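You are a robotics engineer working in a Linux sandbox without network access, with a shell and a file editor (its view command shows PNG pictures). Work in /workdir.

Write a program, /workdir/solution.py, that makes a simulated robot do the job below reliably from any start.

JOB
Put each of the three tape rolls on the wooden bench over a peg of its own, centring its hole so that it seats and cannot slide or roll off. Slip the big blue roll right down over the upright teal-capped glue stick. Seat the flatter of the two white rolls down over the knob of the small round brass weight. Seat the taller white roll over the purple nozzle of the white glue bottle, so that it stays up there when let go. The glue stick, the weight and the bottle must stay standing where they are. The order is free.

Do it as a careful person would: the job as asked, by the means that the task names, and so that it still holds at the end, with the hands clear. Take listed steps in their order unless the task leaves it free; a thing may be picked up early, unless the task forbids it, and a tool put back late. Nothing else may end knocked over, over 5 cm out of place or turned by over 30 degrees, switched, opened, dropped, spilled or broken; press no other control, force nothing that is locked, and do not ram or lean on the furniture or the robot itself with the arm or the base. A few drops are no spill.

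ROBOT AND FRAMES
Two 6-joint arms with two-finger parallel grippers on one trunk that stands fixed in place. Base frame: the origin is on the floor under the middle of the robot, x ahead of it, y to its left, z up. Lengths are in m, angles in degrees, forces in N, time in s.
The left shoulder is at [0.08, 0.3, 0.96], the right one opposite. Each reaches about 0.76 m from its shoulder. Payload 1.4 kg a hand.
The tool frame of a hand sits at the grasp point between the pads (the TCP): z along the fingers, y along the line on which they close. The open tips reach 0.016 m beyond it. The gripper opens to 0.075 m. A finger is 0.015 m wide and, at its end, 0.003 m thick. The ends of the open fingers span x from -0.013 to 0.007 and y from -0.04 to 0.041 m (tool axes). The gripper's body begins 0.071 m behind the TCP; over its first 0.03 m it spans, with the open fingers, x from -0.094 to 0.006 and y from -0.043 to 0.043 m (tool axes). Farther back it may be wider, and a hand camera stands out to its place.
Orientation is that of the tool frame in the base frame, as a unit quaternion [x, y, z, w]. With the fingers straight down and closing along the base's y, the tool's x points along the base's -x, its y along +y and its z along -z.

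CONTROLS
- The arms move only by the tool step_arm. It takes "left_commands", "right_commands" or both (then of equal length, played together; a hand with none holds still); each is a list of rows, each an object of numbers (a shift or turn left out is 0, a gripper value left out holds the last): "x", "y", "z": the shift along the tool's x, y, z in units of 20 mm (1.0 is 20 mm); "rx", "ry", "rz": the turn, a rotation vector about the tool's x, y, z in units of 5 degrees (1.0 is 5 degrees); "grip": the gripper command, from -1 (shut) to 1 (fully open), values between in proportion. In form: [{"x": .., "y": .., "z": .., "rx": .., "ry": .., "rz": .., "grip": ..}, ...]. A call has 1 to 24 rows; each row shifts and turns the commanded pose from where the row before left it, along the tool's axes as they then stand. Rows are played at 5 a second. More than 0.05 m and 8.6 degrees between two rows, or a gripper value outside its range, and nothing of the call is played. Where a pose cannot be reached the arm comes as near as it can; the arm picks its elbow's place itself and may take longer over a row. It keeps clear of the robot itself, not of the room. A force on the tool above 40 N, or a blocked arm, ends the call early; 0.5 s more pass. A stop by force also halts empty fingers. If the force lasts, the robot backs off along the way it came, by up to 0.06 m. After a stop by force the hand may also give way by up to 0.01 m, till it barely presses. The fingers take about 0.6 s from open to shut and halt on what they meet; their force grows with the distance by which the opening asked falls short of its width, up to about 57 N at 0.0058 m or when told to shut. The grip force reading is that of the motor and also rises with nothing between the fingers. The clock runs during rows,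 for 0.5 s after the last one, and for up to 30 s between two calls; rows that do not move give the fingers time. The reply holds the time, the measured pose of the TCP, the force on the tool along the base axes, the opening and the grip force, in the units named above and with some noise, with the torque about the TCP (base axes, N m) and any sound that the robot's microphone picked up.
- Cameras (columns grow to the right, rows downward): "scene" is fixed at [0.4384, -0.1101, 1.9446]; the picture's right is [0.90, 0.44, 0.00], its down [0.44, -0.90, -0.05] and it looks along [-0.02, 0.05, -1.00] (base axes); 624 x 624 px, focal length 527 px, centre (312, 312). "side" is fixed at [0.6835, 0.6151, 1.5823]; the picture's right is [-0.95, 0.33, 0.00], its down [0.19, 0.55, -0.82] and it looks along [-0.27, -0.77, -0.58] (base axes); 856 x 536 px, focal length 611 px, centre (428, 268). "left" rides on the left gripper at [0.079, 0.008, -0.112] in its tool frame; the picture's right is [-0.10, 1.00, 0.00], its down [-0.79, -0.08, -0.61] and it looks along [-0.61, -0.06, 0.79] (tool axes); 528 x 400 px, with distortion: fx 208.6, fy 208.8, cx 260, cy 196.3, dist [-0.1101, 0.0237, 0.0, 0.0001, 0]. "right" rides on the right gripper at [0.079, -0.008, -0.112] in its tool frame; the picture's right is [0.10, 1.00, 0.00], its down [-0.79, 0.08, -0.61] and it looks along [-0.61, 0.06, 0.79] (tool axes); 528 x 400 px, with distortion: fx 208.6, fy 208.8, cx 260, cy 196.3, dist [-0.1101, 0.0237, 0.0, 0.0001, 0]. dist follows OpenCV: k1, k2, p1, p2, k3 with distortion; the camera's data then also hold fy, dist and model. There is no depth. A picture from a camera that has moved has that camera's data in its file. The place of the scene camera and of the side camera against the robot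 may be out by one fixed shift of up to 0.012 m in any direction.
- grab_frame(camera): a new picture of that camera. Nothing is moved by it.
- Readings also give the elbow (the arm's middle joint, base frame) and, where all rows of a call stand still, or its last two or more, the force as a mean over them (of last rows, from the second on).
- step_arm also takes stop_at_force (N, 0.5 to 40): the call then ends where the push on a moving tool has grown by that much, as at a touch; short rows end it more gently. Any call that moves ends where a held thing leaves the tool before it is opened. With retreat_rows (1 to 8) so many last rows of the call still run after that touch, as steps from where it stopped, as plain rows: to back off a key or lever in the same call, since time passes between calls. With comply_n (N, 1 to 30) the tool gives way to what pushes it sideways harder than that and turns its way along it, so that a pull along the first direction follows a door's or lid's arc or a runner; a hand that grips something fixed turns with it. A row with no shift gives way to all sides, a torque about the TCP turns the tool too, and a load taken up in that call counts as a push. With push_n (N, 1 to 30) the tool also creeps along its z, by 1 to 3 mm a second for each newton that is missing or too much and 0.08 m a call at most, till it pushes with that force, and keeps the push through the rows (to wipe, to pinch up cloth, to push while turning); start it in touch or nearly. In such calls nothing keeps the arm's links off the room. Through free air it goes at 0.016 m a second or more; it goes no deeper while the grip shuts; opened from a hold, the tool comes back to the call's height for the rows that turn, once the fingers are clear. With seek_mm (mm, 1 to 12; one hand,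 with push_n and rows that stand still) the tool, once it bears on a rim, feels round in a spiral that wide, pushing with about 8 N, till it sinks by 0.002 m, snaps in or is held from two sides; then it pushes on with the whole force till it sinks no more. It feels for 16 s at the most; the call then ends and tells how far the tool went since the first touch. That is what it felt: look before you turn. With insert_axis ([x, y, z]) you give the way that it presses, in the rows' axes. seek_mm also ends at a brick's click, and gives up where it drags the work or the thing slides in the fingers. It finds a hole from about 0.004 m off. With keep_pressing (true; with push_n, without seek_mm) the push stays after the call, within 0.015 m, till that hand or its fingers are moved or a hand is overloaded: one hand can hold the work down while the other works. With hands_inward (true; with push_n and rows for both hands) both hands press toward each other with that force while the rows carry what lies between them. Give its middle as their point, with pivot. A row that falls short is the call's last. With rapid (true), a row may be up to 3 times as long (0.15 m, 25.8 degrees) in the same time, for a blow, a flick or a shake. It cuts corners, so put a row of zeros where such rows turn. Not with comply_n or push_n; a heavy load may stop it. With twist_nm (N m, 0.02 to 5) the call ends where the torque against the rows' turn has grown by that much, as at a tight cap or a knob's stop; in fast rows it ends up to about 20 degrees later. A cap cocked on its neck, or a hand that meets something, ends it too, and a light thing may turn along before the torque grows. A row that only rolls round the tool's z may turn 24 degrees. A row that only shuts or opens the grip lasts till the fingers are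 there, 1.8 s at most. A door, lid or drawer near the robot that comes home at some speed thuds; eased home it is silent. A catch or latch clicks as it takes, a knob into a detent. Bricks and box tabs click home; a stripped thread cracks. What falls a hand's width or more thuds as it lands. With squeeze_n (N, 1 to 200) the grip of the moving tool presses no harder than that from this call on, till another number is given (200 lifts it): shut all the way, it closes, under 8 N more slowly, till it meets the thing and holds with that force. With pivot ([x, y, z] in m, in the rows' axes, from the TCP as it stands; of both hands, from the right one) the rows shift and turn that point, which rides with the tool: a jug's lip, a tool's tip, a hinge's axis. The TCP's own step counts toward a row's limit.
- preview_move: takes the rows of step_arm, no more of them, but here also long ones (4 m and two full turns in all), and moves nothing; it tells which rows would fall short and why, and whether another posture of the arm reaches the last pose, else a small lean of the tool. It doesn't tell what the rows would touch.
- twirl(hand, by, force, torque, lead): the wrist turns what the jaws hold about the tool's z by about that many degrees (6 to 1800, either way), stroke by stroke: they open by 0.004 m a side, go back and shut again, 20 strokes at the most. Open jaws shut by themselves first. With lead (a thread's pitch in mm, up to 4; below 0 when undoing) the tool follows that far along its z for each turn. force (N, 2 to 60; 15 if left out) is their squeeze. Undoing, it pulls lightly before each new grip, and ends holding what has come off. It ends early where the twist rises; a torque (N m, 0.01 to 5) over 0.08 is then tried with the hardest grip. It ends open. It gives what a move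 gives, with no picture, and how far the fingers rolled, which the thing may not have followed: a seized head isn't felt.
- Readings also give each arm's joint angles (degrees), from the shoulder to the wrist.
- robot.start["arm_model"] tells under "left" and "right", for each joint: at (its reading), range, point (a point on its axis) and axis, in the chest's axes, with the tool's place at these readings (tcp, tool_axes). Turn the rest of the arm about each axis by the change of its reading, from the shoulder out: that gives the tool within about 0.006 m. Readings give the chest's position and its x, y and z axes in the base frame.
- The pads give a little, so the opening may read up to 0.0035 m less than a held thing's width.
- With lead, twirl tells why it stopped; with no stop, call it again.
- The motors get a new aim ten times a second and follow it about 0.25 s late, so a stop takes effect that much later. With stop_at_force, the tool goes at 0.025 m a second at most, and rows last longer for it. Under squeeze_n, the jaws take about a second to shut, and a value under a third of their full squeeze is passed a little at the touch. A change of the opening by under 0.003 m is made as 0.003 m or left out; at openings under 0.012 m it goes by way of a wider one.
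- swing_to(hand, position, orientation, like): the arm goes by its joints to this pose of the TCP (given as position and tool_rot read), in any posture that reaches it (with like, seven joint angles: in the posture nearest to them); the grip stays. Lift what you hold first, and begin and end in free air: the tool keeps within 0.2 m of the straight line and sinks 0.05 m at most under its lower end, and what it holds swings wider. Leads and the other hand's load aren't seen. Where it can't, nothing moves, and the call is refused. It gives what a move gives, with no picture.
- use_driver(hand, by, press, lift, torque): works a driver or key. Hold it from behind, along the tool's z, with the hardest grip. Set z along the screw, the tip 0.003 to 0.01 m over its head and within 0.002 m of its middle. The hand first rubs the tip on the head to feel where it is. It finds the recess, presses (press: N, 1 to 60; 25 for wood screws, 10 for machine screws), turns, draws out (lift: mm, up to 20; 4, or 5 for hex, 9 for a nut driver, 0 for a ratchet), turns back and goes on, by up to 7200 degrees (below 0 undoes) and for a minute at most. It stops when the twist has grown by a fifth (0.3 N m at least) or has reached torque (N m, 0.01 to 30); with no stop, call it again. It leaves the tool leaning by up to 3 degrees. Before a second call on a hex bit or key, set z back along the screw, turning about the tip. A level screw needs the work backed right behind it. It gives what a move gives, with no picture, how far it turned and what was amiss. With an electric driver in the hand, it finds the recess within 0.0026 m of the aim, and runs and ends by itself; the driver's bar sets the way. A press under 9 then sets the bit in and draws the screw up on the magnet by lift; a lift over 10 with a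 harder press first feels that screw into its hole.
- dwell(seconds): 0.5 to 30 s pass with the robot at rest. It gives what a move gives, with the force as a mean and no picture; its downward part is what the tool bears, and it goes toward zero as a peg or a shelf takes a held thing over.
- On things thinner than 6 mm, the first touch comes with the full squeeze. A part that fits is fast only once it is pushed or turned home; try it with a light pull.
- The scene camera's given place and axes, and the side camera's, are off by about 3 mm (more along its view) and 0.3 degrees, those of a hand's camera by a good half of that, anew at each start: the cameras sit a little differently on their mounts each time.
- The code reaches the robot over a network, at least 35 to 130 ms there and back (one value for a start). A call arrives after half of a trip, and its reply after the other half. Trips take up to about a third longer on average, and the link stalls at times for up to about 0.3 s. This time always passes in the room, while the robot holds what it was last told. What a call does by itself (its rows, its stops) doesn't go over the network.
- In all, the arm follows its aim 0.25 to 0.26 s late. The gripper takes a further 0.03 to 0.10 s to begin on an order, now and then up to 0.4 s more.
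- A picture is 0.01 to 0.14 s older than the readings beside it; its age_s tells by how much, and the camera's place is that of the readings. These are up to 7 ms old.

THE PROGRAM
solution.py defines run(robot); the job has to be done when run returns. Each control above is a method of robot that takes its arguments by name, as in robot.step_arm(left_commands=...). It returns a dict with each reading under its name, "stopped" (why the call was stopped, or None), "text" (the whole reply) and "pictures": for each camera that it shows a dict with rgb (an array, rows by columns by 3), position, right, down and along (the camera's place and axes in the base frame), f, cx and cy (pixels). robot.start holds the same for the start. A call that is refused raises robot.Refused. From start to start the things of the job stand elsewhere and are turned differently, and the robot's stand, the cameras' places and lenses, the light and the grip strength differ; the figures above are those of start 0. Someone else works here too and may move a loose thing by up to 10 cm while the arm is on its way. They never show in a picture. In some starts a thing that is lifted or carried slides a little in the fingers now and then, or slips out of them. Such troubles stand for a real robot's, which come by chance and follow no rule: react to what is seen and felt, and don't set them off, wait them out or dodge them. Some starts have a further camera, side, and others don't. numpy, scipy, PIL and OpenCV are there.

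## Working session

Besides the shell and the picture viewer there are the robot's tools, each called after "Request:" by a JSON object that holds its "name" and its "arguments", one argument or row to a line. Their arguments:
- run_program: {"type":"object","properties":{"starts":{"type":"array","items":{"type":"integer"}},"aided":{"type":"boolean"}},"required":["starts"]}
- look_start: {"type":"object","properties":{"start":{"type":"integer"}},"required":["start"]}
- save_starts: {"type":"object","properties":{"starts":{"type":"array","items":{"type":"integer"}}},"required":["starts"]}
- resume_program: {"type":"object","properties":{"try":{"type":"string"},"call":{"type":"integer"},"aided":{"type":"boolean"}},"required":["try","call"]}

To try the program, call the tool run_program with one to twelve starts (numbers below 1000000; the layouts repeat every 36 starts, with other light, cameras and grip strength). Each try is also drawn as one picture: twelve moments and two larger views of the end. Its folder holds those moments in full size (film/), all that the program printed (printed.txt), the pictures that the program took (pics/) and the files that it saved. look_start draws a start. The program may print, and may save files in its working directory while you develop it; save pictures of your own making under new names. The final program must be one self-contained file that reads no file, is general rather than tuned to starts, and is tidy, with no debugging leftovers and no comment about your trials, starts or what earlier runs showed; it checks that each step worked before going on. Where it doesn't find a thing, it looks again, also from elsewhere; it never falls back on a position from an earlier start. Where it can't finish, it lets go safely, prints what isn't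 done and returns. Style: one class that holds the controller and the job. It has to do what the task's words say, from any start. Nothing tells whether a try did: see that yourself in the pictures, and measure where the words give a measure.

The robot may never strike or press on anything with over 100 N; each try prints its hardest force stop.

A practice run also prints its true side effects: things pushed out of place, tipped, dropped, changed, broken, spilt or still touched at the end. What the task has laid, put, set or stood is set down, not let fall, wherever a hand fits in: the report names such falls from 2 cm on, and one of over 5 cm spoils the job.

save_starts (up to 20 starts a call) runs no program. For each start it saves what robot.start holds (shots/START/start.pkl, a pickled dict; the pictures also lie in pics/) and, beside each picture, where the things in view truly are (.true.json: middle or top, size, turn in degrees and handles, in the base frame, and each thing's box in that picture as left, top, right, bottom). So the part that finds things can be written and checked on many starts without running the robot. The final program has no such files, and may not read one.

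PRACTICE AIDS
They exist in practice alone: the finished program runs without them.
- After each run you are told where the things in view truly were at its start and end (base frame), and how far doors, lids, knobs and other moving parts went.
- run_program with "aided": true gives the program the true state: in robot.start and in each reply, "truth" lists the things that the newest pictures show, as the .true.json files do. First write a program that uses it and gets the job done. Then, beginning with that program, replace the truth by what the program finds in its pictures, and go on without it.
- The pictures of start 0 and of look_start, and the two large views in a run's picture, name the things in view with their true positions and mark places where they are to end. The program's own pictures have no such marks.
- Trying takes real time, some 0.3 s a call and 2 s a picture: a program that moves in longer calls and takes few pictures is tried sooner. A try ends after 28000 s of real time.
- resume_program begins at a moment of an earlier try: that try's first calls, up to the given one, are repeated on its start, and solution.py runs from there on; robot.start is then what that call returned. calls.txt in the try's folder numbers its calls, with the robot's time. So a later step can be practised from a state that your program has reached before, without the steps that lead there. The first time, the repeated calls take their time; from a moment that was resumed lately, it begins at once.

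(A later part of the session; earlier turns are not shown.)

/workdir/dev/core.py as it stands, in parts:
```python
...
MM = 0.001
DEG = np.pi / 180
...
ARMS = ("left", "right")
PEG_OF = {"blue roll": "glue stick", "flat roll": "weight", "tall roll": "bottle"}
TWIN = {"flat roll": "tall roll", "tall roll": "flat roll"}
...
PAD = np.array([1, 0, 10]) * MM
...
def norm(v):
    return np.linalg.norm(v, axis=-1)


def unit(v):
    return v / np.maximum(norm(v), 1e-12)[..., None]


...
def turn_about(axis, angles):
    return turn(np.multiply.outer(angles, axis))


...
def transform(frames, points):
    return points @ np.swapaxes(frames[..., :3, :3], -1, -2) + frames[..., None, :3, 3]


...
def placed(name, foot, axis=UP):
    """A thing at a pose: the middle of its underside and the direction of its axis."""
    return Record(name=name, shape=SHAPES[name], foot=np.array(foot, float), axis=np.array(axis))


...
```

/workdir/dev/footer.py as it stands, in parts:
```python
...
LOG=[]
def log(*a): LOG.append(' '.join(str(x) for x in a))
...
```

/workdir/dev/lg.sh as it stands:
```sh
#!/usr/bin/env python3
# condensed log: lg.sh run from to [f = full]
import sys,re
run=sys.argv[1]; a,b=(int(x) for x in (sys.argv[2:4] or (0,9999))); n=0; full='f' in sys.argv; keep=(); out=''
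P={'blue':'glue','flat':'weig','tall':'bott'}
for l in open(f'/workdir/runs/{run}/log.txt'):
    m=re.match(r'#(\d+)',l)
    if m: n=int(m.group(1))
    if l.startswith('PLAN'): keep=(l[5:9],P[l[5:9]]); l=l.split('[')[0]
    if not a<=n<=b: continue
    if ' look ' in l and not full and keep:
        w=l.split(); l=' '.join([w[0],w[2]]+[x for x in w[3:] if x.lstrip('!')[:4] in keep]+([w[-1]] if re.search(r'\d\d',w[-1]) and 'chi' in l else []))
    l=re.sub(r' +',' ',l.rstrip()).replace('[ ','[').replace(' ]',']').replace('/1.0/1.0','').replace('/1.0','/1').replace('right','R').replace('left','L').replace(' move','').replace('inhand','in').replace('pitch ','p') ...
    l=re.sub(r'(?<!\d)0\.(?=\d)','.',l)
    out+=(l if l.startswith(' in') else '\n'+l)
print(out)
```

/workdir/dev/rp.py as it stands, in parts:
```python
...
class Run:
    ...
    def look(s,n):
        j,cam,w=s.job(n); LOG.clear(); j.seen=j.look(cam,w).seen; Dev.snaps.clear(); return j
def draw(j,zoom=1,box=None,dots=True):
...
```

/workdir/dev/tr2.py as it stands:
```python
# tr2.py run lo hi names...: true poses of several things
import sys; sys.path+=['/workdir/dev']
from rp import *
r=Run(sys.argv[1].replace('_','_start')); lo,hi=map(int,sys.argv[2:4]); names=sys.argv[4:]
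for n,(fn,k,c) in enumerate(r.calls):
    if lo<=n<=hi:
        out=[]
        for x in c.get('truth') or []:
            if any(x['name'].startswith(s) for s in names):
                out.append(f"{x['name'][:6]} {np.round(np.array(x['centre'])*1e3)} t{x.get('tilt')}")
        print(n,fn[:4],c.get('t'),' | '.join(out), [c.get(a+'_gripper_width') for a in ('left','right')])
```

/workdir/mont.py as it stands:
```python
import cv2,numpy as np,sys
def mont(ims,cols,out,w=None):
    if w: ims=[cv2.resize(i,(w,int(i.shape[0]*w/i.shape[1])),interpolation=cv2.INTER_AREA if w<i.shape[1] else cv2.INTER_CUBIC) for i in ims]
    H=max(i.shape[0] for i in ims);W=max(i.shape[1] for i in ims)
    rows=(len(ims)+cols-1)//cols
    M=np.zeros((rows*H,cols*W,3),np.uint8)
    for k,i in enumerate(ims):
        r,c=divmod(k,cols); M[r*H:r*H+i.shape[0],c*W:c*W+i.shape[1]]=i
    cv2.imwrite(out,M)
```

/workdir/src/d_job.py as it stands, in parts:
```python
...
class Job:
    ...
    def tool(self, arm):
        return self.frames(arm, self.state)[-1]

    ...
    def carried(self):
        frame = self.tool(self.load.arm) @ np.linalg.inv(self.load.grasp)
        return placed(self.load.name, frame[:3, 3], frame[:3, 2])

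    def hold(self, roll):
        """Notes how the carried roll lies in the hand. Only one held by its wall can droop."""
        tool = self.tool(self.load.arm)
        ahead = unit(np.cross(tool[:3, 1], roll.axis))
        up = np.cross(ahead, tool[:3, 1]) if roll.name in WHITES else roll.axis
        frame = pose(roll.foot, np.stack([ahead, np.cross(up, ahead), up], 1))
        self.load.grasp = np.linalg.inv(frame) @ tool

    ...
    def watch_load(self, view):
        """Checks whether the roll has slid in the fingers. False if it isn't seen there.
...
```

Request:
{"name": "run_program", "arguments": {
  "starts": [1008,1009,1010,1011,1012,1013,1014,1015,1016,1017,1018,1019],
  "aided": true
}}

```text
start 1008: the program ran to its end; ended at 209 s after 100 calls; force stops 0; side effects: none; picture: runs/033_start1008/film.png
truly, at the start (base frame, m): masking tape middle [0.434, 0.201, 0.892], turned -97.0 degrees; glue stick middle [0.624, -0.039, 0.928], turned 58.0 degrees; narrow tape roll middle [0.475, -0.113, 0.886], turned 153.0 degrees; brass paper weight middle [0.602, -0.145, 0.902], turned 36.0 degrees; medium tape roll middle [0.424, -0.218, 0.892], turned -21.0 degrees; glue bottle middle [0.525, -0.321, 0.967], turned 108.0 degrees; light pad middle [0.61, 0.46, 0.888], turned -90.0 degrees; light pad key middle [0.52, 0.612, 0.897], slid to -0.0 (shut 0.0, open 0.002); right press bench drawer middle [0.608, 0.083, 0.741], slid to 0.0 (shut 0.0, open 0.385)
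truly, at the end (base frame, m): masking tape middle [0.621, -0.033, 0.892], turned -124.0 degrees; glue stick middle [0.624, -0.039, 0.928], turned 58.0 degrees; narrow tape roll middle [0.602, -0.145, 0.907], turned 144.0 degrees; brass paper weight middle [0.602, -0.145, 0.902], turned 36.0 degrees; medium tape roll middle [0.525, -0.321, 1.042], turned -39.0 degrees; glue bottle middle [0.525, -0.321, 0.967], turned 108.0 degrees; light pad middle [0.61, 0.46, 0.888], turned -90.0 degrees; light pad key middle [0.52, 0.612, 0.897], slid to -0.0 (shut 0.0, open 0.002)
truly, parts that move: light pad key slides from 0 (shut) to 2 (open) mm: -0 at the start, -0 to -0 on the way, -0 at the end; right press bench drawer slides from 0 (shut) to 385 (open) mm: 0 at the start, 0 to 0 on the way, 0 at the end; screw press platen slides from 0 (shut) to 60 (open) mm: 0 at the start, 0 to 0 on the way, 0 at the end; screw press bar turns from 0 (shut) to 200 (open) degrees: 0 at the start, 0 to 0 on the way, 0 at the end
calls 100 pics 35 t 208.6 real 315

start 1009: the program ran to its end; ended at 197 s after 95 calls; force stops 0; side effects: none; picture: runs/033_start1009/film.png
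truly, at the start (base frame, m): masking tape middle [0.584, 0.168, 0.892], turned -74.0 degrees; glue stick middle [0.503, 0.063, 0.928], turned 82.0 degrees; narrow tape roll middle [0.43, 0.001, 0.886], turned 130.0 degrees; brass paper weight middle [0.5, -0.088, 0.902], turned -64.0 degrees; medium tape roll middle [0.482, -0.198, 0.892], turned -46.0 degrees; glue bottle middle [0.659, -0.162, 0.967], turned -142.0 degrees; light pad middle [0.61, 0.51, 0.888], turned -90.0 degrees; right press bench drawer middle [0.608, 0.133, 0.741], slid to 0.0 (shut 0.0, open 0.385); light pad key middle [0.52, 0.662, 0.897], slid to -0.0 (shut 0.0, open 0.002)
truly, at the end (base frame, m): masking tape middle [0.502, 0.067, 0.892], turned -87.0 degrees; glue stick middle [0.503, 0.063, 0.928], turned 82.0 degrees; narrow tape roll middle [0.501, -0.088, 0.907], turned 117.0 degrees; brass paper weight middle [0.5, -0.088, 0.902], turned -65.0 degrees; medium tape roll middle [0.66, -0.163, 1.042], turned -37.0 degrees; glue bottle middle [0.659, -0.162, 0.967], turned -142.0 degrees; light pad middle [0.61, 0.51, 0.888], turned -90.0 degrees
truly, parts that move: right press bench drawer slides from 0 (shut) to 385 (open) mm: 0 at the start, 0 to 0 on the way, 0 at the end; light pad key slides from 0 (shut) to 2 (open) mm: -0 at the start, -0 to -0 on the way, -0 at the end; screw press platen slides from 0 (shut) to 60 (open) mm: 0 at the start, 0 to 0 on the way, 0 at the end; screw press bar turns from 0 (shut) to 200 (open) degrees: 0 at the start, 0 to 0 on the way, 0 at the end
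calls 95 pics 35 t 197.4 real 311

start 1010: the program ran to its end; ended at 200 s after 98 calls; force stops 0; side effects: none; picture: runs/033_start1010/film.png
truly, at the start (base frame, m): masking tape middle [0.537, 0.153, 0.892], turned -75.0 degrees; glue stick middle [0.487, 0.056, 0.928], turned -94.0 degrees; narrow tape roll middle [0.446, -0.127, 0.886], turned -170.0 degrees; brass paper weight middle [0.55, -0.05, 0.902], turned -94.0 degrees; medium tape roll middle [0.468, -0.229, 0.892], turned -132.0 degrees; glue bottle middle [0.494, -0.317, 0.967], turned 53.0 degrees; light pad middle [0.56, 0.46, 0.888], turned -90.0 degrees; right press bench drawer middle [0.558, 0.083, 0.741], slid to 0.0 (shut 0.0, open 0.385)
truly, at the end (base frame, m): masking tape middle [0.485, 0.063, 0.892], turned -76.0 degrees; glue stick middle [0.487, 0.056, 0.928], turned -94.0 degrees; narrow tape roll middle [0.549, -0.05, 0.907], turned -167.0 degrees; brass paper weight middle [0.55, -0.05, 0.902], turned -94.0 degrees; medium tape roll middle [0.495, -0.316, 1.042], turned -114.0 degrees; glue bottle middle [0.494, -0.317, 0.967], turned 53.0 degrees; light pad middle [0.56, 0.46, 0.888], turned -90.0 degrees
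truly, parts that move: right press bench drawer slides from 0 (shut) to 385 (open) mm: 0 at the start, 0 to 0 on the way, 0 at the end; light pad key slides from 0 (shut) to 2 (open) mm: -0 at the start, -0 to -0 on the way, -0 at the end; screw press platen slides from 0 (shut) to 60 (open) mm: 0 at the start, 0 to 0 on the way, 0 at the end; screw press bar turns from 0 (shut) to 200 (open) degrees: 0 at the start, 0 to 0 on the way, 0 at the end
calls 98 pics 35 t 199.9 real 312

start 1011: the program ran to its end; ended at 211 s after 97 calls; force stops 0; side effects: none; picture: runs/033_start1011/film.png
truly, at the start (base frame, m): masking tape middle [0.507, 0.066, 0.892], turned -65.0 degrees; glue stick middle [0.623, -0.053, 0.928], turned 76.0 degrees; narrow tape roll middle [0.417, -0.116, 0.886], turned -8.0 degrees; brass paper weight middle [0.678, -0.137, 0.902], turned 133.0 degrees; medium tape roll middle [0.529, -0.27, 0.892], turned -42.0 degrees; glue bottle middle [0.503, -0.138, 0.967], turned -113.0 degrees; light pad middle [0.61, 0.46, 0.888], turned -90.0 degrees; light pad key middle [0.52, 0.612, 0.897], slid to -0.0 (shut 0.0, open 0.002); right press bench drawer middle [0.608, 0.083, 0.741], slid to 0.0 (shut 0.0, open 0.385)
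truly, at the end (base frame, m): masking tape middle [0.619, -0.05, 0.892], turned -81.0 degrees; glue stick middle [0.623, -0.053, 0.928], turned 76.0 degrees; narrow tape roll middle [0.678, -0.138, 0.907], turned -14.0 degrees; brass paper weight middle [0.678, -0.137, 0.902], turned 133.0 degrees; medium tape roll middle [0.503, -0.139, 1.042], turned -26.0 degrees; glue bottle middle [0.503, -0.138, 0.967], turned -113.0 degrees; light pad middle [0.61, 0.46, 0.888], turned -90.0 degrees; light pad key middle [0.52, 0.612, 0.897], slid to -0.0 (shut 0.0, open 0.002)
truly, parts that move: light pad key slides from 0 (shut) to 2 (open) mm: -0 at the start, -0 to -0 on the way, -0 at the end; right press bench drawer slides from 0 (shut) to 385 (open) mm: 0 at the start, 0 to 0 on the way, 0 at the end; screw press platen slides from 0 (shut) to 60 (open) mm: 0 at the start, 0 to 0 on the way, 0 at the end; screw press bar turns from 0 (shut) to 200 (open) degrees: 0 at the start, 0 to 0 on the way, 0 at the end
calls 97 pics 35 t 210.8 real 297

start 1012: the program ran to its end; ended at 334 s after 147 calls; force stops 0; side effects: none; picture: runs/033_start1012/film.png
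truly, at the start (base frame, m): masking tape middle [0.601, 0.214, 0.892], turned 174.0 degrees; glue stick middle [0.512, 0.085, 0.928], turned -43.0 degrees; narrow tape roll middle [0.467, -0.041, 0.886], turned 60.0 degrees; brass paper weight middle [0.59, 0.099, 0.902], turned 58.0 degrees; medium tape roll middle [0.458, -0.283, 0.892], turned 30.0 degrees; glue bottle middle [0.562, -0.146, 0.967], turned -149.0 degrees; light pad middle [0.61, 0.51, 0.888], turned -90.0 degrees; right press bench drawer middle [0.608, 0.133, 0.741], slid to 0.0 (shut 0.0, open 0.385); light pad key middle [0.52, 0.662, 0.897], slid to -0.0 (shut 0.0, open 0.002)
truly, at the end (base frame, m): masking tape middle [0.502, 0.084, 0.892], turned 138.0 degrees; glue stick middle [0.512, 0.085, 0.928], turned -43.0 degrees; narrow tape roll middle [0.589, 0.099, 0.907], turned 99.0 degrees; brass paper weight middle [0.59, 0.099, 0.902], turned 58.0 degrees; medium tape roll middle [0.563, -0.145, 1.042], turned 45.0 degrees; glue bottle middle [0.562, -0.146, 0.967], turned -149.0 degrees; light pad middle [0.61, 0.51, 0.888], turned -90.0 degrees
truly, parts that move: right press bench drawer slides from 0 (shut) to 385 (open) mm: 0 at the start, 0 to 0 on the way, 0 at the end; light pad key slides from 0 (shut) to 2 (open) mm: -0 at the start, -0 to -0 on the way, -0 at the end; screw press platen slides from 0 (shut) to 60 (open) mm: 0 at the start, 0 to 0 on the way, 0 at the end; screw press bar turns from 0 (shut) to 200 (open) degrees: 0 at the start, 0 to 0 on the way, 0 at the end
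Setback: the blue roll doesn't go over the glue stick.
  at call 75 seat
calls 147 pics 57 t 333.8 real 455

start 1013: the program ran to its end; ended at 255 s after 124 calls; force stops 0; side effects: none; picture: runs/033_start1013/film.png
truly, at the start (base frame, m): masking tape middle [0.547, 0.221, 0.892], turned -162.0 degrees; glue stick middle [0.65, 0.07, 0.928], turned 71.0 degrees; narrow tape roll middle [0.534, 0.043, 0.886], turned 154.0 degrees; brass paper weight middle [0.599, -0.046, 0.902], turned 81.0 degrees; medium tape roll middle [0.574, -0.13, 0.892], turned 15.0 degrees; glue bottle middle [0.589, -0.266, 0.967], turned 70.0 degrees; light pad middle [0.71, 0.51, 0.888], turned -90.0 degrees; right press bench drawer middle [0.708, 0.133, 0.741], slid to 0.0 (shut 0.0, open 0.385); light pad key middle [0.62, 0.662, 0.897], slid to -0.0 (shut 0.0, open 0.002)
truly, at the end (base frame, m): masking tape middle [0.649, 0.077, 0.892], turned -170.0 degrees; glue stick middle [0.65, 0.07, 0.928], turned 71.0 degrees; narrow tape roll middle [0.6, -0.046, 0.907], turned 144.0 degrees; brass paper weight middle [0.599, -0.046, 0.902], turned 81.0 degrees; medium tape roll middle [0.591, -0.264, 1.042], turned -3.0 degrees; glue bottle middle [0.589, -0.266, 0.967], turned 70.0 degrees
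truly, parts that move: right press bench drawer slides from 0 (shut) to 385 (open) mm: 0 at the start, 0 to 0 on the way, 0 at the end; light pad key slides from 0 (shut) to 2 (open) mm: -0 at the start, -0 to -0 on the way, -0 at the end; screw press platen slides from 0 (shut) to 60 (open) mm: 0 at the start, 0 to 0 on the way, 0 at the end; screw press bar turns from 0 (shut) to 200 (open) degrees: 0 at the start, 0 to 0 on the way, 0 at the end
Setback: the blue roll has left the fingers.
  at call 18 pick
calls 124 pics 41 t 255.0 real 382

start 1014: the program ran to its end; ended at 204 s after 101 calls; force stops 0; side effects: none; picture: runs/033_start1014/film.png
truly, at the start (base frame, m): masking tape middle [0.462, 0.076, 0.892], turned 55.0 degrees; glue stick middle [0.645, -0.026, 0.928], turned 3.0 degrees; narrow tape roll middle [0.49, -0.06, 0.886], turned -84.0 degrees; brass paper weight middle [0.616, -0.102, 0.902], turned 1.0 degrees; medium tape roll middle [0.506, -0.172, 0.892], turned -27.0 degrees; glue bottle middle [0.545, -0.323, 0.967], turned 68.0 degrees; light pad middle [0.61, 0.46, 0.888], turned -90.0 degrees; light pad key middle [0.52, 0.612, 0.897], slid to -0.0 (shut 0.0, open 0.002); right press bench drawer middle [0.608, 0.083, 0.741], slid to 0.0 (shut 0.0, open 0.385)
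truly, at the end (base frame, m): masking tape middle [0.635, -0.019, 0.892], turned 48.0 degrees; glue stick middle [0.645, -0.026, 0.928], turned 3.0 degrees; narrow tape roll middle [0.617, -0.103, 0.907], turned -93.0 degrees; brass paper weight middle [0.617, -0.102, 0.902], turned 1.0 degrees; medium tape roll middle [0.546, -0.323, 1.042], turned -46.0 degrees; glue bottle middle [0.545, -0.323, 0.967], turned 68.0 degrees; light pad middle [0.61, 0.46, 0.888], turned -90.0 degrees; light pad key middle [0.52, 0.612, 0.897], slid to -0.0 (shut 0.0, open 0.002)
truly, parts that move: light pad key slides from 0 (shut) to 2 (open) mm: -0 at the start, -0 to -0 on the way, -0 at the end; right press bench drawer slides from 0 (shut) to 385 (open) mm: 0 at the start, 0 to 0 on the way, 0 at the end; screw press platen slides from 0 (shut) to 60 (open) mm: 0 at the start, 0 to 0 on the way, 0 at the end; screw press bar turns from 0 (shut) to 200 (open) degrees: 0 at the start, 0 to 0 on the way, 0 at the end
calls 101 pics 37 t 203.4 real 303

start 1015: the program ran to its end; ended at 204 s after 98 calls; force stops 0; side effects: none; picture: runs/033_start1015/film.png
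truly, at the start (base frame, m): masking tape middle [0.478, 0.219, 0.892], turned -54.0 degrees; glue stick middle [0.528, 0.035, 0.928], turned 61.0 degrees; narrow tape roll middle [0.499, -0.033, 0.886], turned -40.0 degrees; brass paper weight middle [0.646, -0.15, 0.902], turned -130.0 degrees; medium tape roll middle [0.408, -0.113, 0.892], turned 140.0 degrees; glue bottle middle [0.645, -0.252, 0.967], turned 26.0 degrees; light pad middle [0.61, 0.51, 0.888], turned -90.0 degrees; right press bench drawer middle [0.608, 0.133, 0.741], slid to 0.0 (shut 0.0, open 0.385); light pad key middle [0.52, 0.662, 0.897], slid to -0.0 (shut 0.0, open 0.002)
truly, at the end (base frame, m): masking tape middle [0.524, 0.033, 0.892], turned -70.0 degrees; glue stick middle [0.528, 0.035, 0.928], turned 61.0 degrees; narrow tape roll middle [0.645, -0.152, 0.907], turned -67.0 degrees; brass paper weight middle [0.646, -0.15, 0.902], turned -130.0 degrees; medium tape roll middle [0.648, -0.253, 1.042], turned 117.0 degrees; glue bottle middle [0.645, -0.252, 0.967], turned 26.0 degrees; light pad middle [0.61, 0.51, 0.888], turned -90.0 degrees
truly, parts that move: right press bench drawer slides from 0 (shut) to 385 (open) mm: 0 at the start, 0 to 0 on the way, 0 at the end; light pad key slides from 0 (shut) to 2 (open) mm: -0 at the start, -0 to -0 on the way, -0 at the end; screw press platen slides from 0 (shut) to 60 (open) mm: 0 at the start, 0 to 0 on the way, 0 at the end; screw press bar turns from 0 (shut) to 200 (open) degrees: 0 at the start, 0 to 0 on the way, 0 at the end
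calls 98 pics 34 t 204.3 real 289

start 1016: the program ran to its end; ended at 236 s after 99 calls; force stops 0; side effects: none; picture: runs/033_start1016/film.png
truly, at the start (base frame, m): masking tape middle [0.686, 0.238, 0.892], turned 136.0 degrees; glue stick middle [0.729, 0.054, 0.928], turned -180.0 degrees; narrow tape roll middle [0.552, -0.097, 0.886], turned -107.0 degrees; brass paper weight middle [0.743, -0.013, 0.902], turned 108.0 degrees; medium tape roll middle [0.542, -0.259, 0.892], turned 36.0 degrees; glue bottle middle [0.758, -0.222, 0.967], turned 125.0 degrees; light pad middle [0.71, 0.51, 0.888], turned -90.0 degrees; right press bench drawer middle [0.708, 0.133, 0.741], slid to 0.0 (shut 0.0, open 0.385); light pad key middle [0.62, 0.662, 0.897], slid to -0.0 (shut 0.0, open 0.002)
truly, at the end (base frame, m): masking tape middle [0.719, 0.067, 0.892], turned 121.0 degrees; glue stick middle [0.729, 0.054, 0.928], turned -180.0 degrees; narrow tape roll middle [0.744, -0.013, 0.907], turned -107.0 degrees; brass paper weight middle [0.743, -0.013, 0.902], turned 108.0 degrees; medium tape roll middle [0.758, -0.222, 1.042], turned 18.0 degrees; glue bottle middle [0.758, -0.222, 0.967], turned 124.0 degrees
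truly, parts that move: right press bench drawer slides from 0 (shut) to 385 (open) mm: 0 at the start, 0 to 0 on the way, 0 at the end; light pad key slides from 0 (shut) to 2 (open) mm: -0 at the start, -0 to -0 on the way, -0 at the end; screw press platen slides from 0 (shut) to 60 (open) mm: 0 at the start, 0 to 0 on the way, 0 at the end; screw press bar turns from 0 (shut) to 200 (open) degrees: 0 at the start, 0 to 0 on the way, 0 at the end
calls 99 pics 34 t 235.5 real 387

start 1017: the program ran to its end; ended at 208 s after 101 calls; force stops 0; side effects: none; picture: runs/033_start1017/film.png
truly, at the start (base frame, m): masking tape middle [0.501, 0.121, 0.892], turned 109.0 degrees; glue stick middle [0.627, 0.06, 0.928], turned -100.0 degrees; narrow tape roll middle [0.507, -0.013, 0.886], turned -32.0 degrees; brass paper weight middle [0.646, -0.091, 0.902], turned -5.0 degrees; medium tape roll middle [0.607, -0.184, 0.892], turned 79.0 degrees; glue bottle middle [0.643, -0.28, 0.967], turned 26.0 degrees; light pad middle [0.61, 0.51, 0.888], turned -90.0 degrees; right press bench drawer middle [0.608, 0.133, 0.741], slid to 0.0 (shut 0.0, open 0.385)
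truly, at the end (base frame, m): masking tape middle [0.626, 0.067, 0.892], turned 112.0 degrees; glue stick middle [0.627, 0.06, 0.928], turned -100.0 degrees; narrow tape roll middle [0.645, -0.091, 0.907], turned -49.0 degrees; brass paper weight middle [0.646, -0.091, 0.902], turned -5.0 degrees; medium tape roll middle [0.645, -0.281, 1.042], turned 79.0 degrees; glue bottle middle [0.643, -0.28, 0.967], turned 26.0 degrees; light pad middle [0.61, 0.51, 0.888], turned -90.0 degrees
truly, parts that move: right press bench drawer slides from 0 (shut) to 385 (open) mm: 0 at the start, 0 to 0 on the way, 0 at the end; screw press platen slides from 0 (shut) to 60 (open) mm: 0 at the start, 0 to 0 on the way, 0 at the end; screw press bar turns from 0 (shut) to 200 (open) degrees: 0 at the start, 0 to 0 on the way, 0 at the end
calls 101 pics 35 t 207.4 real 323

start 1018: the program ran to its end; ended at 207 s after 101 calls; force stops 0; side effects: none; picture: runs/033_start1018/film.png
truly, at the start (base frame, m): masking tape middle [0.4, 0.175, 0.892], turned 5.0 degrees; glue stick middle [0.612, 0.131, 0.928], turned -40.0 degrees; narrow tape roll middle [0.469, 0.036, 0.886], turned -147.0 degrees; brass paper weight middle [0.553, 0.008, 0.902], turned 107.0 degrees; medium tape roll middle [0.503, -0.142, 0.892], turned 109.0 degrees; glue bottle middle [0.599, -0.075, 0.967], turned 20.0 degrees; right press bench drawer middle [0.558, 0.183, 0.741], slid to 0.0 (shut 0.0, open 0.385); light pad middle [0.56, 0.56, 0.888], turned -90.0 degrees; light pad key middle [0.47, 0.712, 0.897], slid to -0.0 (shut 0.0, open 0.002); silicone release board middle [0.75, 0.255, 0.88], turned 0.0 degrees
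truly, at the end (base frame, m): masking tape middle [0.595, 0.134, 0.893], turned -23.0 degrees; glue stick middle [0.612, 0.131, 0.928], turned -40.0 degrees; narrow tape roll middle [0.552, 0.008, 0.907], turned -145.0 degrees; brass paper weight middle [0.553, 0.008, 0.902], turned 107.0 degrees; medium tape roll middle [0.6, -0.076, 1.042], turned 107.0 degrees; glue bottle middle [0.599, -0.075, 0.967], turned 20.0 degrees; light pad middle [0.56, 0.56, 0.888], turned -90.0 degrees
truly, parts that move: right press bench drawer slides from 0 (shut) to 385 (open) mm: 0 at the start, 0 to 0 on the way, 0 at the end; light pad key slides from 0 (shut) to 2 (open) mm: -0 at the start, -0 to -0 on the way, -0 at the end; screw press platen slides from 0 (shut) to 60 (open) mm: 0 at the start, 0 to 0 on the way, 0 at the end; screw press bar turns from 0 (shut) to 200 (open) degrees: 0 at the start, 0 to 0 on the way, 0 at the end
calls 101 pics 34 t 206.7 real 329

start 1019: the program ran to its end; ended at 201 s after 98 calls; force stops 0; side effects: none; picture: runs/033_start1019/film.png
truly, at the start (base frame, m): masking tape middle [0.517, 0.227, 0.892], turned 68.0 degrees; glue stick middle [0.651, 0.095, 0.928], turned -76.0 degrees; narrow tape roll middle [0.477, 0.038, 0.886], turned -87.0 degrees; brass paper weight middle [0.61, -0.017, 0.902], turned -173.0 degrees; medium tape roll middle [0.445, -0.104, 0.892], turned 119.0 degrees; glue bottle middle [0.626, -0.177, 0.967], turned 117.0 degrees; light pad middle [0.61, 0.51, 0.888], turned -90.0 degrees; right press bench drawer middle [0.608, 0.133, 0.741], slid to 0.0 (shut 0.0, open 0.385); light pad key middle [0.52, 0.662, 0.897], slid to -0.0 (shut 0.0, open 0.002)
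truly, at the end (base frame, m): masking tape middle [0.64, 0.096, 0.893], turned 35.0 degrees; glue stick middle [0.651, 0.095, 0.928], turned -76.0 degrees; narrow tape roll middle [0.61, -0.017, 0.907], turned -101.0 degrees; brass paper weight middle [0.61, -0.017, 0.902], turned -173.0 degrees; medium tape roll middle [0.626, -0.177, 1.042], turned 107.0 degrees; glue bottle middle [0.626, -0.177, 0.967], turned 117.0 degrees; light pad middle [0.61, 0.51, 0.888], turned -90.0 degrees
truly, parts that move: right press bench drawer slides from 0 (shut) to 385 (open) mm: 0 at the start, 0 to 0 on the way, 0 at the end; light pad key slides from 0 (shut) to 2 (open) mm: -0 at the start, -0 to -0 on the way, -0 at the end; screw press platen slides from 0 (shut) to 60 (open) mm: 0 at the start, 0 to 0 on the way, 0 at the end; screw press bar turns from 0 (shut) to 200 (open) degrees: 0 at the start, 0 to 0 on the way, 0 at the end
calls 98 pics 34 t 200.5 real 281
```

```bash
cd /workdir && python3 dev/lg.sh 033_start1012 48 120 | cut -c1-170
```

```text
#48 L 2 [.4 -.4 -9.4] off [-.8 -1. -.2]
#49 grip L {'grip': -1.0} .0196
#50 L 5 [0. 0. 35.] off [-1.9 .1 -4.9]
#51 L glue:.85/.9/.6 blue:.97/1/.8 in [13.9 45.5 14.6] p48.0 s.1 t3.6 rel [87.8 127.8 30.4] err [-3. -.6 .8] [-2.1 .3 .3]
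STEP seat
#52 scene glue:.82/.9/1
#53 L 17 [-125.5 -65. 68.8] off [-4.5 -1.3 -3.2]
#54 L glue:.86/.8/.9 !blue:.68/.6/.9 in [13.9 45.5 14.6] p48.0 s.1 t10.0 rel [-42.5 101.3 94.9] err [-10.4 4.9 14.1] [-2.2 .4 .3]
#55 L 5 [0. 0. 36.] off [-1.3 -1.2 .2]
#56 scene glue:.82/.9/1
#57 L 2 [-.1 -3.8 -.1] off [0. -.8 1.1]
#58 L glue:.94/.9/1 !blue:.63/1/.9 in [13.9 45.5 14.6] p48.0 s.1 t14.8 rel [-43.4 93.9 132.] err [-11.4 5.2 13.] [-2.4 .5 .3]
#59 L 1 [0. 0. 0.] off [-.1 .5 -.3]
#60 scene glue:.86/.9/1
#61 L 2 [-.1 -3.5 -.2] off [-.9 1. -.7]
#62 L glue:.87/.9/1 !blue:.61/1/.9 in [13.9 45.5 14.6] p48.0 s.1 t14.8 rel [-44.4 92.2 130.8] err [-11.5 5.5 12.8] [-2.4 .5 .3]
#63 L 1 [0. 0. .1] off [-.1 -.1 -.5]
#64 scene glue:.84/.9/1
#65 L 2 [0. -4.5 -.1] off [-.2 -.3 -1.2]
#66 L glue:.82/.9/1 !blue:.62/1/.9 in [13.9 45.5 14.6] p48.0 s.1 t15.3 rel [-44.7 87.8 129.5] err [-10.9 6.3 13.5] [-2.5 .6 .4]
#67 L 1 [0. 0. 1.4] off [-.4 .4 1.2]
#68 scene glue:.84/.9/1
#69 L 1 [0. 0. 0.] off [-.1 .3 -.1]
#70 L glue:.88/.9/1 !blue:.60/1/.9 in [13.9 45.5 14.6] p48.0 s.1 t15.6 rel [-45.4 88.2 132.] err [-11.6 6.6 13.] [-2.5 .5 .4]
#71 L 1 [0. 0. 0.] off [-0. 0. -.1]
#72 scene glue:.84/.9/1
#73 L 1 [0. 0. 0.] off [-0. -0. -.1]
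#74 L glue:.89/.9/1 !blue:.61/1/.9 in [13.9 45.5 14.6] p48.0 s.1 t15.6 rel [-45.4 88.1 131.8] err [-10.7 6.6 12.8] [-2.5 .6 .4]
#75 L 1 [0. 0. 0.] off [-0. -0. -.1]
FAILED seat
STEP lift
#76 L 6 [0. 0. 40.] off [.7 .4 -.3]
STEP put_back
#77 scene glue:.76/.9/1
#78 L glue:.95/.9/.7 !blue:.62/1/.9 in [13.9 45.5 14.6] p48.0 s.1 t20.7 rel [-43. 87.8 171.9] err [-12.2 6.9 11.5] [-2.5 .7 .4]
#79 L 19 [139.9 67.5 -128.6] off [-.3 -.2 -10.1]
#80 L glue:.77/.9/.6 blue:.71/.6/.9 in [30.9 44.9 22.6] p67.9 s2.4 t18.1 rel [84.2 127.9 14.5] err [-10.6 2.5 -2.7] [-2.6 .7 .4]
#82 L 36 [-8. -1. -5.1] off [.8 .8 7.7]
#83 L glue:.92/.9/.8 blue:.98/.8/.9 in [20.6 42.8 30.7] p44.1 s7.6 t27.0 rel [100.5 125. 28.6] err [-2.5 .7 -.3] [-2.7 .7 .4]
#85 L 35 [2.9 -.9 -22.2] off [6.3 .8 0.]
#86 grip L {'grip': -.28} .0269
#87 L 8 [0. 0. 60.] off [2.4 1.3 4.7]
#88 L glue:.91/1/.5 blue:.91/1/.9 0,38,0,0,2,1
STEP park
#89 L 21 [-321.1 136.6 101.4] off [.5 .3 .7]
#90 scene glue:.80/.9/1 blue:.91
STEP park
STEP park
PLAN blue roll L cost 13.0 p48 heading -19 5.3s
STEP pick
#91 grip L {'grip': .1200000000000001} .0419
#92 L 21 [339.2 -61.1 -105.4] off [.4 -.4 -2.2]
#93 L blue:.93/1/.9 glue:.84
#94 L 8 [-.4 .4 -37.7] off [-.3 -2.1 -1.2]
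#95 L blue:.94 glue:.83/.9/1
#96 L 5 [.2 1.5 -23.8] off [-.2 -.1 -1.8]
#97 L blue:.98/1/.9 glue:.84/.9/1
#98 L 2 [.4 .7 -7.9] off [-.1 -1.2 2.4]
#99 L 1 [.1 1.2 -2.4] off [-.1 .5 -.7]
#100 grip L {'grip': -1.0} .0198
#101 L 5 [0. 0. 35.] off [-6. -.9 -5.2]
#102 L glue:.89/.9/1 blue:.97/1/.8 in [13.3 45.6 13.6] p48.2 s-.2 t3.2 rel [90.7 126.5 29.9] err [-2.8 .4 .3] [-1.9 .6 .4]
STEP seat
#103 scene glue:.82/.9/1
#104 L 17 [-126.2 -67.8 72.2] off [-.4 .8 2.7]
#105 L glue:.93/1/.8 blue:.97/1/.8 in [13.3 45.6 13.6] p48.2 s-.2 t11.7 rel [-37.4 92.9 105.] err [-1.3 0. -.8] [-1.9 .6 .4]
#106 L 12 [51.7 -71. 24.2] off [-1.3 .1 -9.]
#107 L glue:.90/.9/.7 blue:.96/1/.8 in [13.3 45.6 13.6] p48.2 s-.2 t18.4 rel [-11.3 -1.6 120.9] err [-1.8 -.1 -.3] [-1.9 .6 .4]
#108 L 2 [1.5 -.1 -9.1] off [.4 -.3 -2.]
#109 L glue:.83/.8/.7 blue:.97/1/.8 in [13.3 45.6 13.6] p48.2 s-.2 t16.9 rel [-9.8 -2.1 109.8] err [-1.2 1.1 -.3] [-1.9 .6 .4]
#110 L 8 [-.1 -.2 -19.9] off [1.3 -.9 1.2]
#111 L 5 [-.3 .8 -39.3] off [.6 .2 3.]
#112 L 5 [.2 -.3 -33.6] off [.1 .2 -.1]
#113 L 2 [.2 -.1 -13.5] off [-.5 .7 -.3]
#114 L 1 [.7 -.7 -4.7] off [1.7 -.6 2.8]
#115 grip L {'grip': -.28} .0267
#116 L 8 [0. 0. 60.] off [6.8 -1.9 13.8]
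#117 L blue:.97/1/.7 glue:.88/.7/.9 0,16,0,1,0,0,0
#118 L 11 [0. 0. 83.] off [-.4 -.4 6.]
STEP park
#119 L 21 [-198. 253.5 12.4] off [2. -1.1 -0.]
#120 scene blue:.84 glue:.87/.9/1
STEP park
STEP park
PLAN tall roll R cost 5.3 p45 heading 3 .2s
STEP pick
```

```bash
cd /workdir && python3 dev/tr2.py 033_1012 49 88 mask | awk 'NR<12 || NR>26' | cut -c1-100; cat > dev/t20.py <<'E'
import sys; sys.path+=['/workdir/dev']
from rp import *
r=Run('033_start1012')
ims=[draw(r.look(n)) for n in (51,54,58,80,83,88)]
cv2.imwrite('/workdir/v/a.png',np.vstack([np.hstack(ims[:3]),np.hstack(ims[3:])]))
E
python3 dev/t20.py
```

```text
49 step 118.0 maskin [602. 214. 893.] t0 [0.0196, 0.075]
50 step 120.2 maskin [600. 214. 922.] t3 [0.0196, 0.075]
51 grab None maskin [600. 214. 922.] t3 [None, None]
52 grab None maskin [600. 214. 922.] t3 [None, None]
53 step 127.8 maskin [476. 183. 973.] t17 [0.0191, 0.075]
54 grab None maskin [476. 183. 973.] t17 [None, None]
55 step 132.8 maskin [ 475.  182. 1010.] t20 [0.0191, 0.075]
56 grab None maskin [ 475.  182. 1010.] t20 [None, None]
57 step 135.9 maskin [ 475.  176. 1011.] t21 [0.0191, 0.075]
58 grab None maskin [ 475.  176. 1011.] t21 [None, None]
59 step 140.3 maskin [ 475.  176. 1011.] t21 [0.0191, 0.075]
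75 step 169.4 maskin [ 472.  169. 1011.] t21 [0.0191, 0.075]
76 step 171.8 maskin [ 475.  169. 1052.] t26 [0.0191, 0.075]
77 grab None maskin [ 475.  169. 1052.] t26 [None, None]
78 grab None maskin [ 475.  169. 1052.] t26 [None, None]
79 step 180.9 maskin [608. 211. 909.] t10 [0.0191, 0.075]
80 grab None maskin [608. 211. 909.] t10 [None, None]
81 step 188.4 maskin [608. 213. 916.] t22 [0.0191, 0.075]
82 step 192.1 maskin [607. 212. 920.] t27 [0.0191, 0.075]
83 grab None maskin [607. 212. 920.] t27 [None, None]
84 step 200.2 maskin [609. 213. 902.] t10 [0.0189, 0.075]
85 step 203.7 maskin [609. 213. 897.] t4 [0.0189, 0.075]
86 step 204.9 maskin [608. 213. 892.] t0 [0.0269, 0.075]
87 step 207.8 maskin [608. 213. 892.] t0 [0.0269, 0.075]
88 grab None maskin [608. 213. 892.] t0 [None, None]
```

View /workdir/v/a.png

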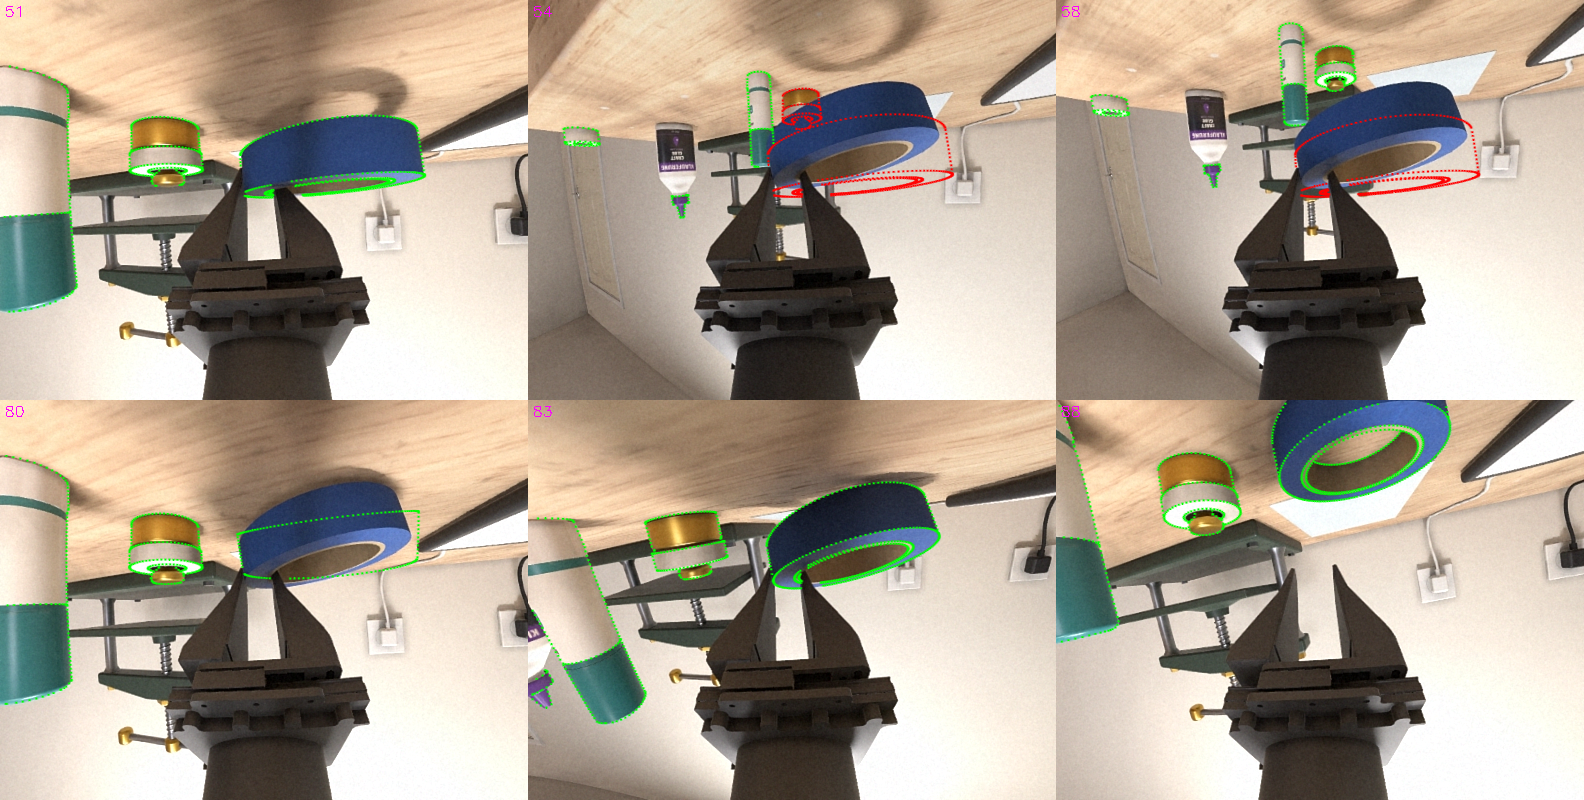

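```bash
cd /workdir && cat > dev/slides.py <<'E'
import re,glob,sys,numpy as np
np.set_printoptions(precision=0,suppress=True)
num=lambda s:np.array([float(x) for x in re.findall(r'-?\d+\.?\d*',s)])
tot={}
for f in sorted(glob.glob('/workdir/runs/*/log.txt')):
    k=int(f.split('/')[-2][:3])
    if k<12 or k in (18,19,20): continue
    prev=None; name=None
    for l in open(f):
        m=re.match(r'#(\d+)',l)
        if m: n=int(m.group(1))
        if l.startswith('PLAN'): name=l[5:9]; prev=None; tot[name]=tot.get(name,0)+1
        if 'inhand' in l and ' err ' in l:
            v=num(l)
            if len(v)!=15: continue
            e=v[9:12]-v[12:15]
            if prev is not None and (np.linalg.norm(v[:3]-prev[0][:3])>3.5 or np.linalg.norm(e-prev[1])>4):
                print(f.split('/')[-2],name,n,'din',v[:3]-prev[0][:3],'dp %.0f ds %.0f'%(v[3]-prev[0][3],v[4]-prev[0][4]),'err',prev[1],e)
            prev=(v,e)
print(tot)
E
python3 dev/slides.py
```

```text
012_start23 flat 25 din [-3. -0.  3.] dp -5 ds -0 err [-4. -3. -1.] [-1. -2.  0.]
012_start27 tall 90 din [ 0. -0.  3.] dp 4 ds 0 err [-3. -1.  1.] [ 1.  0. -2.]
014_start31 blue 23 din [-0.  0.  0.] dp 0 ds -0 err [3. 1. 1.] [ 5. -2.  0.]
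014_start32 tall 91 din [6. 0. 4.] dp 2 ds 0 err [ 1. -0. -0.] [-1. -2. -0.]
014_start44 tall 80 din [5. 0. 2.] dp -1 ds -0 err [-1.  0. -1.] [-0.  0. -0.]
017_start40 blue 53 din [0. 0. 0.] dp 0 ds 0 err [-1. -0.  0.] [-12.   6.  10.]
017_start40 blue 55 din [ 1.  0. 11.] dp -19 ds -0 err [-12.   6.  10.] [-7.  5.  1.]
017_start40 blue 59 din [ 2.  0. -2.] dp 2 ds 0 err [-7.  5.  1.] [-7. 10.  3.]
017_start40 blue 61 din [-1. -0.  5.] dp 1 ds 0 err [-7. 10.  3.] [-4.  6.  1.]
017_start46 blue 22 din [ 6.  0. 10.] dp -10 ds 0 err [ 0.  0. -1.] [-7.  4.  1.]
021_start61 tall 95 din [4. 0. 4.] dp -1 ds 0 err [-0.  1. -1.] [ 2.  1. -1.]
021_start64 tall 93 din [6. 0. 4.] dp 2 ds 0 err [-1. -1. -1.] [ 3.  1. -1.]
022_start69 flat 68 din [ 7. -0. -2.] dp 28 ds 0 err [ 0. -0.  0.] [-2.  2. 19.]
022_start69 tall 89 din [ 3. -0.  6.] dp -4 ds 0 err [ 0.  0. -0.] [ 1.  0. -1.]
022_start69 tall 95 din [4. 0. 5.] dp -0 ds -0 err [ 1.  0. -1.] [ 2.  0. -2.]
022_start70 flat 69 din [24.  0.  5.] dp 20 ds 0 err [-1.  0. -2.] [-4.  3. -3.]
022_start71 blue 43 din [0. 0. 0.] dp 0 ds 0 err [-1. -0. -0.] [ 2. -1.  4.]
022_start71 flat 80 din [18.  0. 10.] dp 12 ds 0 err [0. 1. 0.] [-1.  2.  0.]
022_start73 flat 38 din [0. 0. 0.] dp 0 ds 0 err [2. 1. 0.] [ 2.  1. 27.]
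022_start74 flat 70 din [-0.  0.  4.] dp -7 ds 0 err [-0. -0.  0.] [3. 1. 0.]
022_start74 tall 185 din [3. 0. 3.] dp 1 ds 0 err [ 1. -0. -2.] [-0. -0.  0.]
023_start296 tall 113 din [4. 0. 0.] dp 1 ds 0 err [-0.  1. -1.] [ 0. -0. -0.]
023_start368 tall 146 din [4. 0. 0.] dp 3 ds 0 err [ 0. -1. -1.] [1. 1. 0.]
023_start440 flat 61 din [0. 0. 0.] dp 0 ds 0 err [  4.   3. -11.] [  1.   1. -12.]
023_start440 blue 159 din [ 2. -0.  5.] dp -0 ds -1 err [ 0. -0. -1.] [ 2. -0. -3.]
024_start75 blue 89 din [ 2. -1.  3.] dp -4 ds 1 err [-0. -1.  1.] [ 0.  0. -2.]
024_start77 blue 22 din [-3. -2.  7.] dp -10 ds 1 err [-0.  0. -1.] [ 0. -1. -1.]
025_start368 blue 78 din [4. 0. 3.] dp 0 ds -1 err [ 1. -0. -0.] [ 2. -0. -4.]
025_start548 tall 88 din [6. 0. 1.] dp 1 ds -0 err [-1.  1. -1.] [-0.  1. -1.]
025_start620 blue 63 din [0. 0. 0.] dp 0 ds 0 err [ 0. -1. -1.] [ 4. -4.  1.]
026_start548 blue 81 din [2. 0. 3.] dp -0 ds -0 err [ 1. -0. -1.] [ 2.  1. -4.]
026_start548 tall 114 din [5. 0. 1.] dp 1 ds -0 err [-2.  1.  4.] [-0. -0. -1.]
026_start548 tall 119 din [4. 0. 1.] dp 1 ds 0 err [ 0. -0.  0.] [ 0. -0. -1.]
026_start764 blue 73 din [ 0.  0. 15.] dp -14 ds -4 err [-0.  1. -0.] [ 1. -1.  4.]
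026_start764 blue 75 din [0. 0. 0.] dp 0 ds 0 err [ 1. -1.  4.] [ 1. -0. -1.]
026_start800 blue 77 din [ 2.  2. 15.] dp -16 ds -5 err [ 0. -1.  0.] [ 0. -1. -0.]
026_start800 tall 111 din [5. 0. 1.] dp 2 ds -0 err [ 0. -0.  0.] [-0. -0. -0.]
026_start85 blue 24 din [-1.  1.  7.] dp -9 ds -1 err [-0. -1.  0.] [-0.  0. -1.]
027_start88 tall 81 din [6. 0. 6.] dp 1 ds 0 err [ 2. -0. -2.] [-0.  0. -0.]
027_start89 tall 81 din [4. 0. 3.] dp 2 ds 0 err [-1. -0.  1.] [ 0. -1. -0.]
028_start101 blue 22 din [-1. -4. 24.] dp -25 ds 11 err [ 0.  1. -1.] [-0.  1. -1.]
028_start108 blue 54 din [-1.  0.  4.] dp -5 ds -1 err [ 0.  1. -0.] [ 1. -0. -1.]
031_start110 tall 104 din [ 5. -0.  4.] dp 1 ds 0 err [-1. -0. -1.] [-2.  1. -1.]
031_start110 tall 106 din [5. 0. 3.] dp 2 ds -0 err [-2.  1. -1.] [-1.  0. -1.]
031_start98 blue 22 din [4. 1. 5.] dp 2 ds -1 err [-2. -0. -1.] [ 1. -0. -5.]
032_start163 flat 54 din [4. 0. 0.] dp 7 ds -0 err [-2.  0. -1.] [-1.  0. -5.]
032_start163 flat 60 din [-4.  0. -0.] dp -7 ds 0 err [-1.  1. -5.] [-1.  1. -2.]
033_start1012 blue 54 din [0. 0. 0.] dp 0 ds 0 err [-1. -1.  0.] [-8.  4. 14.]
033_start1012 blue 80 din [17. -1.  8.] dp 20 ds 2 err [-10.   6.  11.] [-8.  2. -3.]
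033_start1012 blue 83 din [-10.  -2.   8.] dp -24 ds 5 err [-8.  2. -3.] [ 0.  0. -1.]
033_start1013 tall 67 din [ 3. -0.  3.] dp -1 ds 0 err [ 1.  1. -1.] [ 1.  0. -0.]
{'flat': 177, 'blue': 172, 'tall': 159}
```

```bash
cd /workdir && cat > dev/t21.py <<'E'
# synthetic + real slides for watch_load
import sys,time; sys.path+=['/workdir/dev']
from rp import *
roll=sys.argv[1]+' roll'; rng=np.random.default_rng(1); res=[]; t0=time.time()
if roll=='blue roll':
  for name,ns in (('033_start1012',(54,58,62,78,80)),('028_start101',(22,)),('026_start764',(73,)),('026_start800',(77,)),('024_start77',(22,)),('017_start40',(53,)),('017_start46',(22,))):
    r=Run(name)
    for n in ns:
        try: j=r.look(n); print(name,n,roll in j.seen,[w for w in LOG[-2].split() if 'blue' in w],LOG[-1].strip()[:50],LOG[-1].split('err')[-1])
        except Exception as e: print(name,n,'exc',repr(e)[:60])
for d in sorted(glob.glob('/workdir/runs/03[23]*')):
    r=Run(os.path.basename(d))
    ns=[n for n,(cam,w,s) in r.snaps.items() if s['load'] and s['load'].name==roll and cam==s['load'].arm]
    for n in rng.choice(ns,2,replace=False):
        j=r.look(n)
        if roll not in j.seen or '1012' in d: continue
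        true=j.carried(); g=j.load.grasp.copy(); tool=j.tool(j.load.arm); pad=transform(tool,PAD[None])[0]
        for k in range(2):
            blue=roll=='blue roll'
            drop=rng.uniform(0,{'blue roll':13,'tall roll':12,'flat roll':5}[roll])*MM; a=rng.uniform(0,1 if blue else .3); way=unit(a*tool[:3,2]-(1-a)*true.axis)
            tilt=rng.uniform(-25,25)*DEG*(1 if blue else .5); droop=rng.uniform(-3,12)*DEG*blue
            tw=turn_about(tool[:3,1],tilt)@turn_about(unit(np.cross(true.axis,true.foot-pad)),-droop)
            before=placed(roll,pad+tw@(true.foot-pad)-drop*way,tw@true.axis)
            j.hold(before); ok=j.watch_load(j.view); c=j.carried(); j.load.grasp=g.copy()
            res.append((ok,norm(c.foot-true.foot)*1e3,norm(c.axis-true.axis)/DEG,drop*1e3,a,tilt/DEG,droop/DEG))
res=np.array(res); good=(res[:,0]>0)&(res[:,1]<5)&(res[:,2]<6)
print(len(res),'good',good.sum(),'lost',(res[:,0]==0).sum(),'wrong',((res[:,0]>0)&~good).sum(),'%.0fs'%(time.time()-t0))
if 'v' in sys.argv: print(res[~good])
E
export OMP_NUM_THREADS=1 OPENBLAS_NUM_THREADS=1; python3 dev/t21.py blue > v/o1.txt & (python3 dev/t21.py tall; python3 dev/t21.py flat) > v/o2.txt; wait; cat v/o1.txt v/o2.txt
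```

```text
033_start1012 54 False ['!blue:.68/.6/.9'] inhand [13.9 45.5 14.6] pitch 48.0 side 0.1 tilt 1  [-10.4   4.9  14.1] [-2.2  0.4  0.3]
033_start1012 58 False ['!blue:.63/1.0/.9'] inhand [13.9 45.5 14.6] pitch 48.0 side 0.1 tilt 1  [-11.4   5.2  13. ] [-2.4  0.5  0.3]
033_start1012 62 False ['!blue:.61/1.0/.9'] inhand [13.9 45.5 14.6] pitch 48.0 side 0.1 tilt 1  [-11.5   5.5  12.8] [-2.4  0.5  0.3]
033_start1012 78 False ['!blue:.62/1.0/.9'] inhand [13.9 45.5 14.6] pitch 48.0 side 0.1 tilt 2  [-12.2   6.9  11.5] [-2.5  0.7  0.4]
033_start1012 80 True ['blue:.71/.6/.9'] inhand [30.9 44.9 22.6] pitch 67.9 side 2.4 tilt 1  [-10.6   2.5  -2.7] [-2.6  0.7  0.4]
028_start101 22 True ['blue:.95/1.0/.9'] inhand [13.1 41.8 38.3] pitch 22.2 side 9.7 tilt 4  [-2.5  0.4 -0.1] [-2.3 -0.5  0.5]
026_start764 73 True ['blue:.93/1.0/.9'] inhand [ 17.4 -45.   27. ] pitch 40.0 side -3.6 ti  [ 6.8 -0.8  3.9] [ 6.  -0.2  0.4]
026_start800 77 True ['blue:.91/1.0/.9'] inhand [ 17.8 -43.9  28.3] pitch 38.4 side -4.9 ti  [0.1 2.5 0.2] [-0.4  3.2  0.5]
024_start77 22 True ['blue:.98/1.0/.8'] inhand [ 12.  -46.1  18.5] pitch 40.1 side 0.3 til  [-4.3 -0.5 -0.6] [-4.3  0.3  0.7]
017_start40 53 True ['blue:.94/.9/.9'] inhand [12.9 44.5 34.7] pitch 31.7 side 3.9 tilt 2  [-2.7 -1.1 -0.6] [-2.9 -1.1  0.5]
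017_start46 22 True ['blue:.93/1.0/.9'] inhand [18.2 43.6 32.5] pitch 35.8 side 6.4 tilt 2  [ 3.9 -4.7 -0.2] [ 4.7 -5.   0.8]
92 good 74 lost 9 wrong 9 255s
92 good 91 lost 0 wrong 1 125s
92 good 82 lost 0 wrong 10 105s
```

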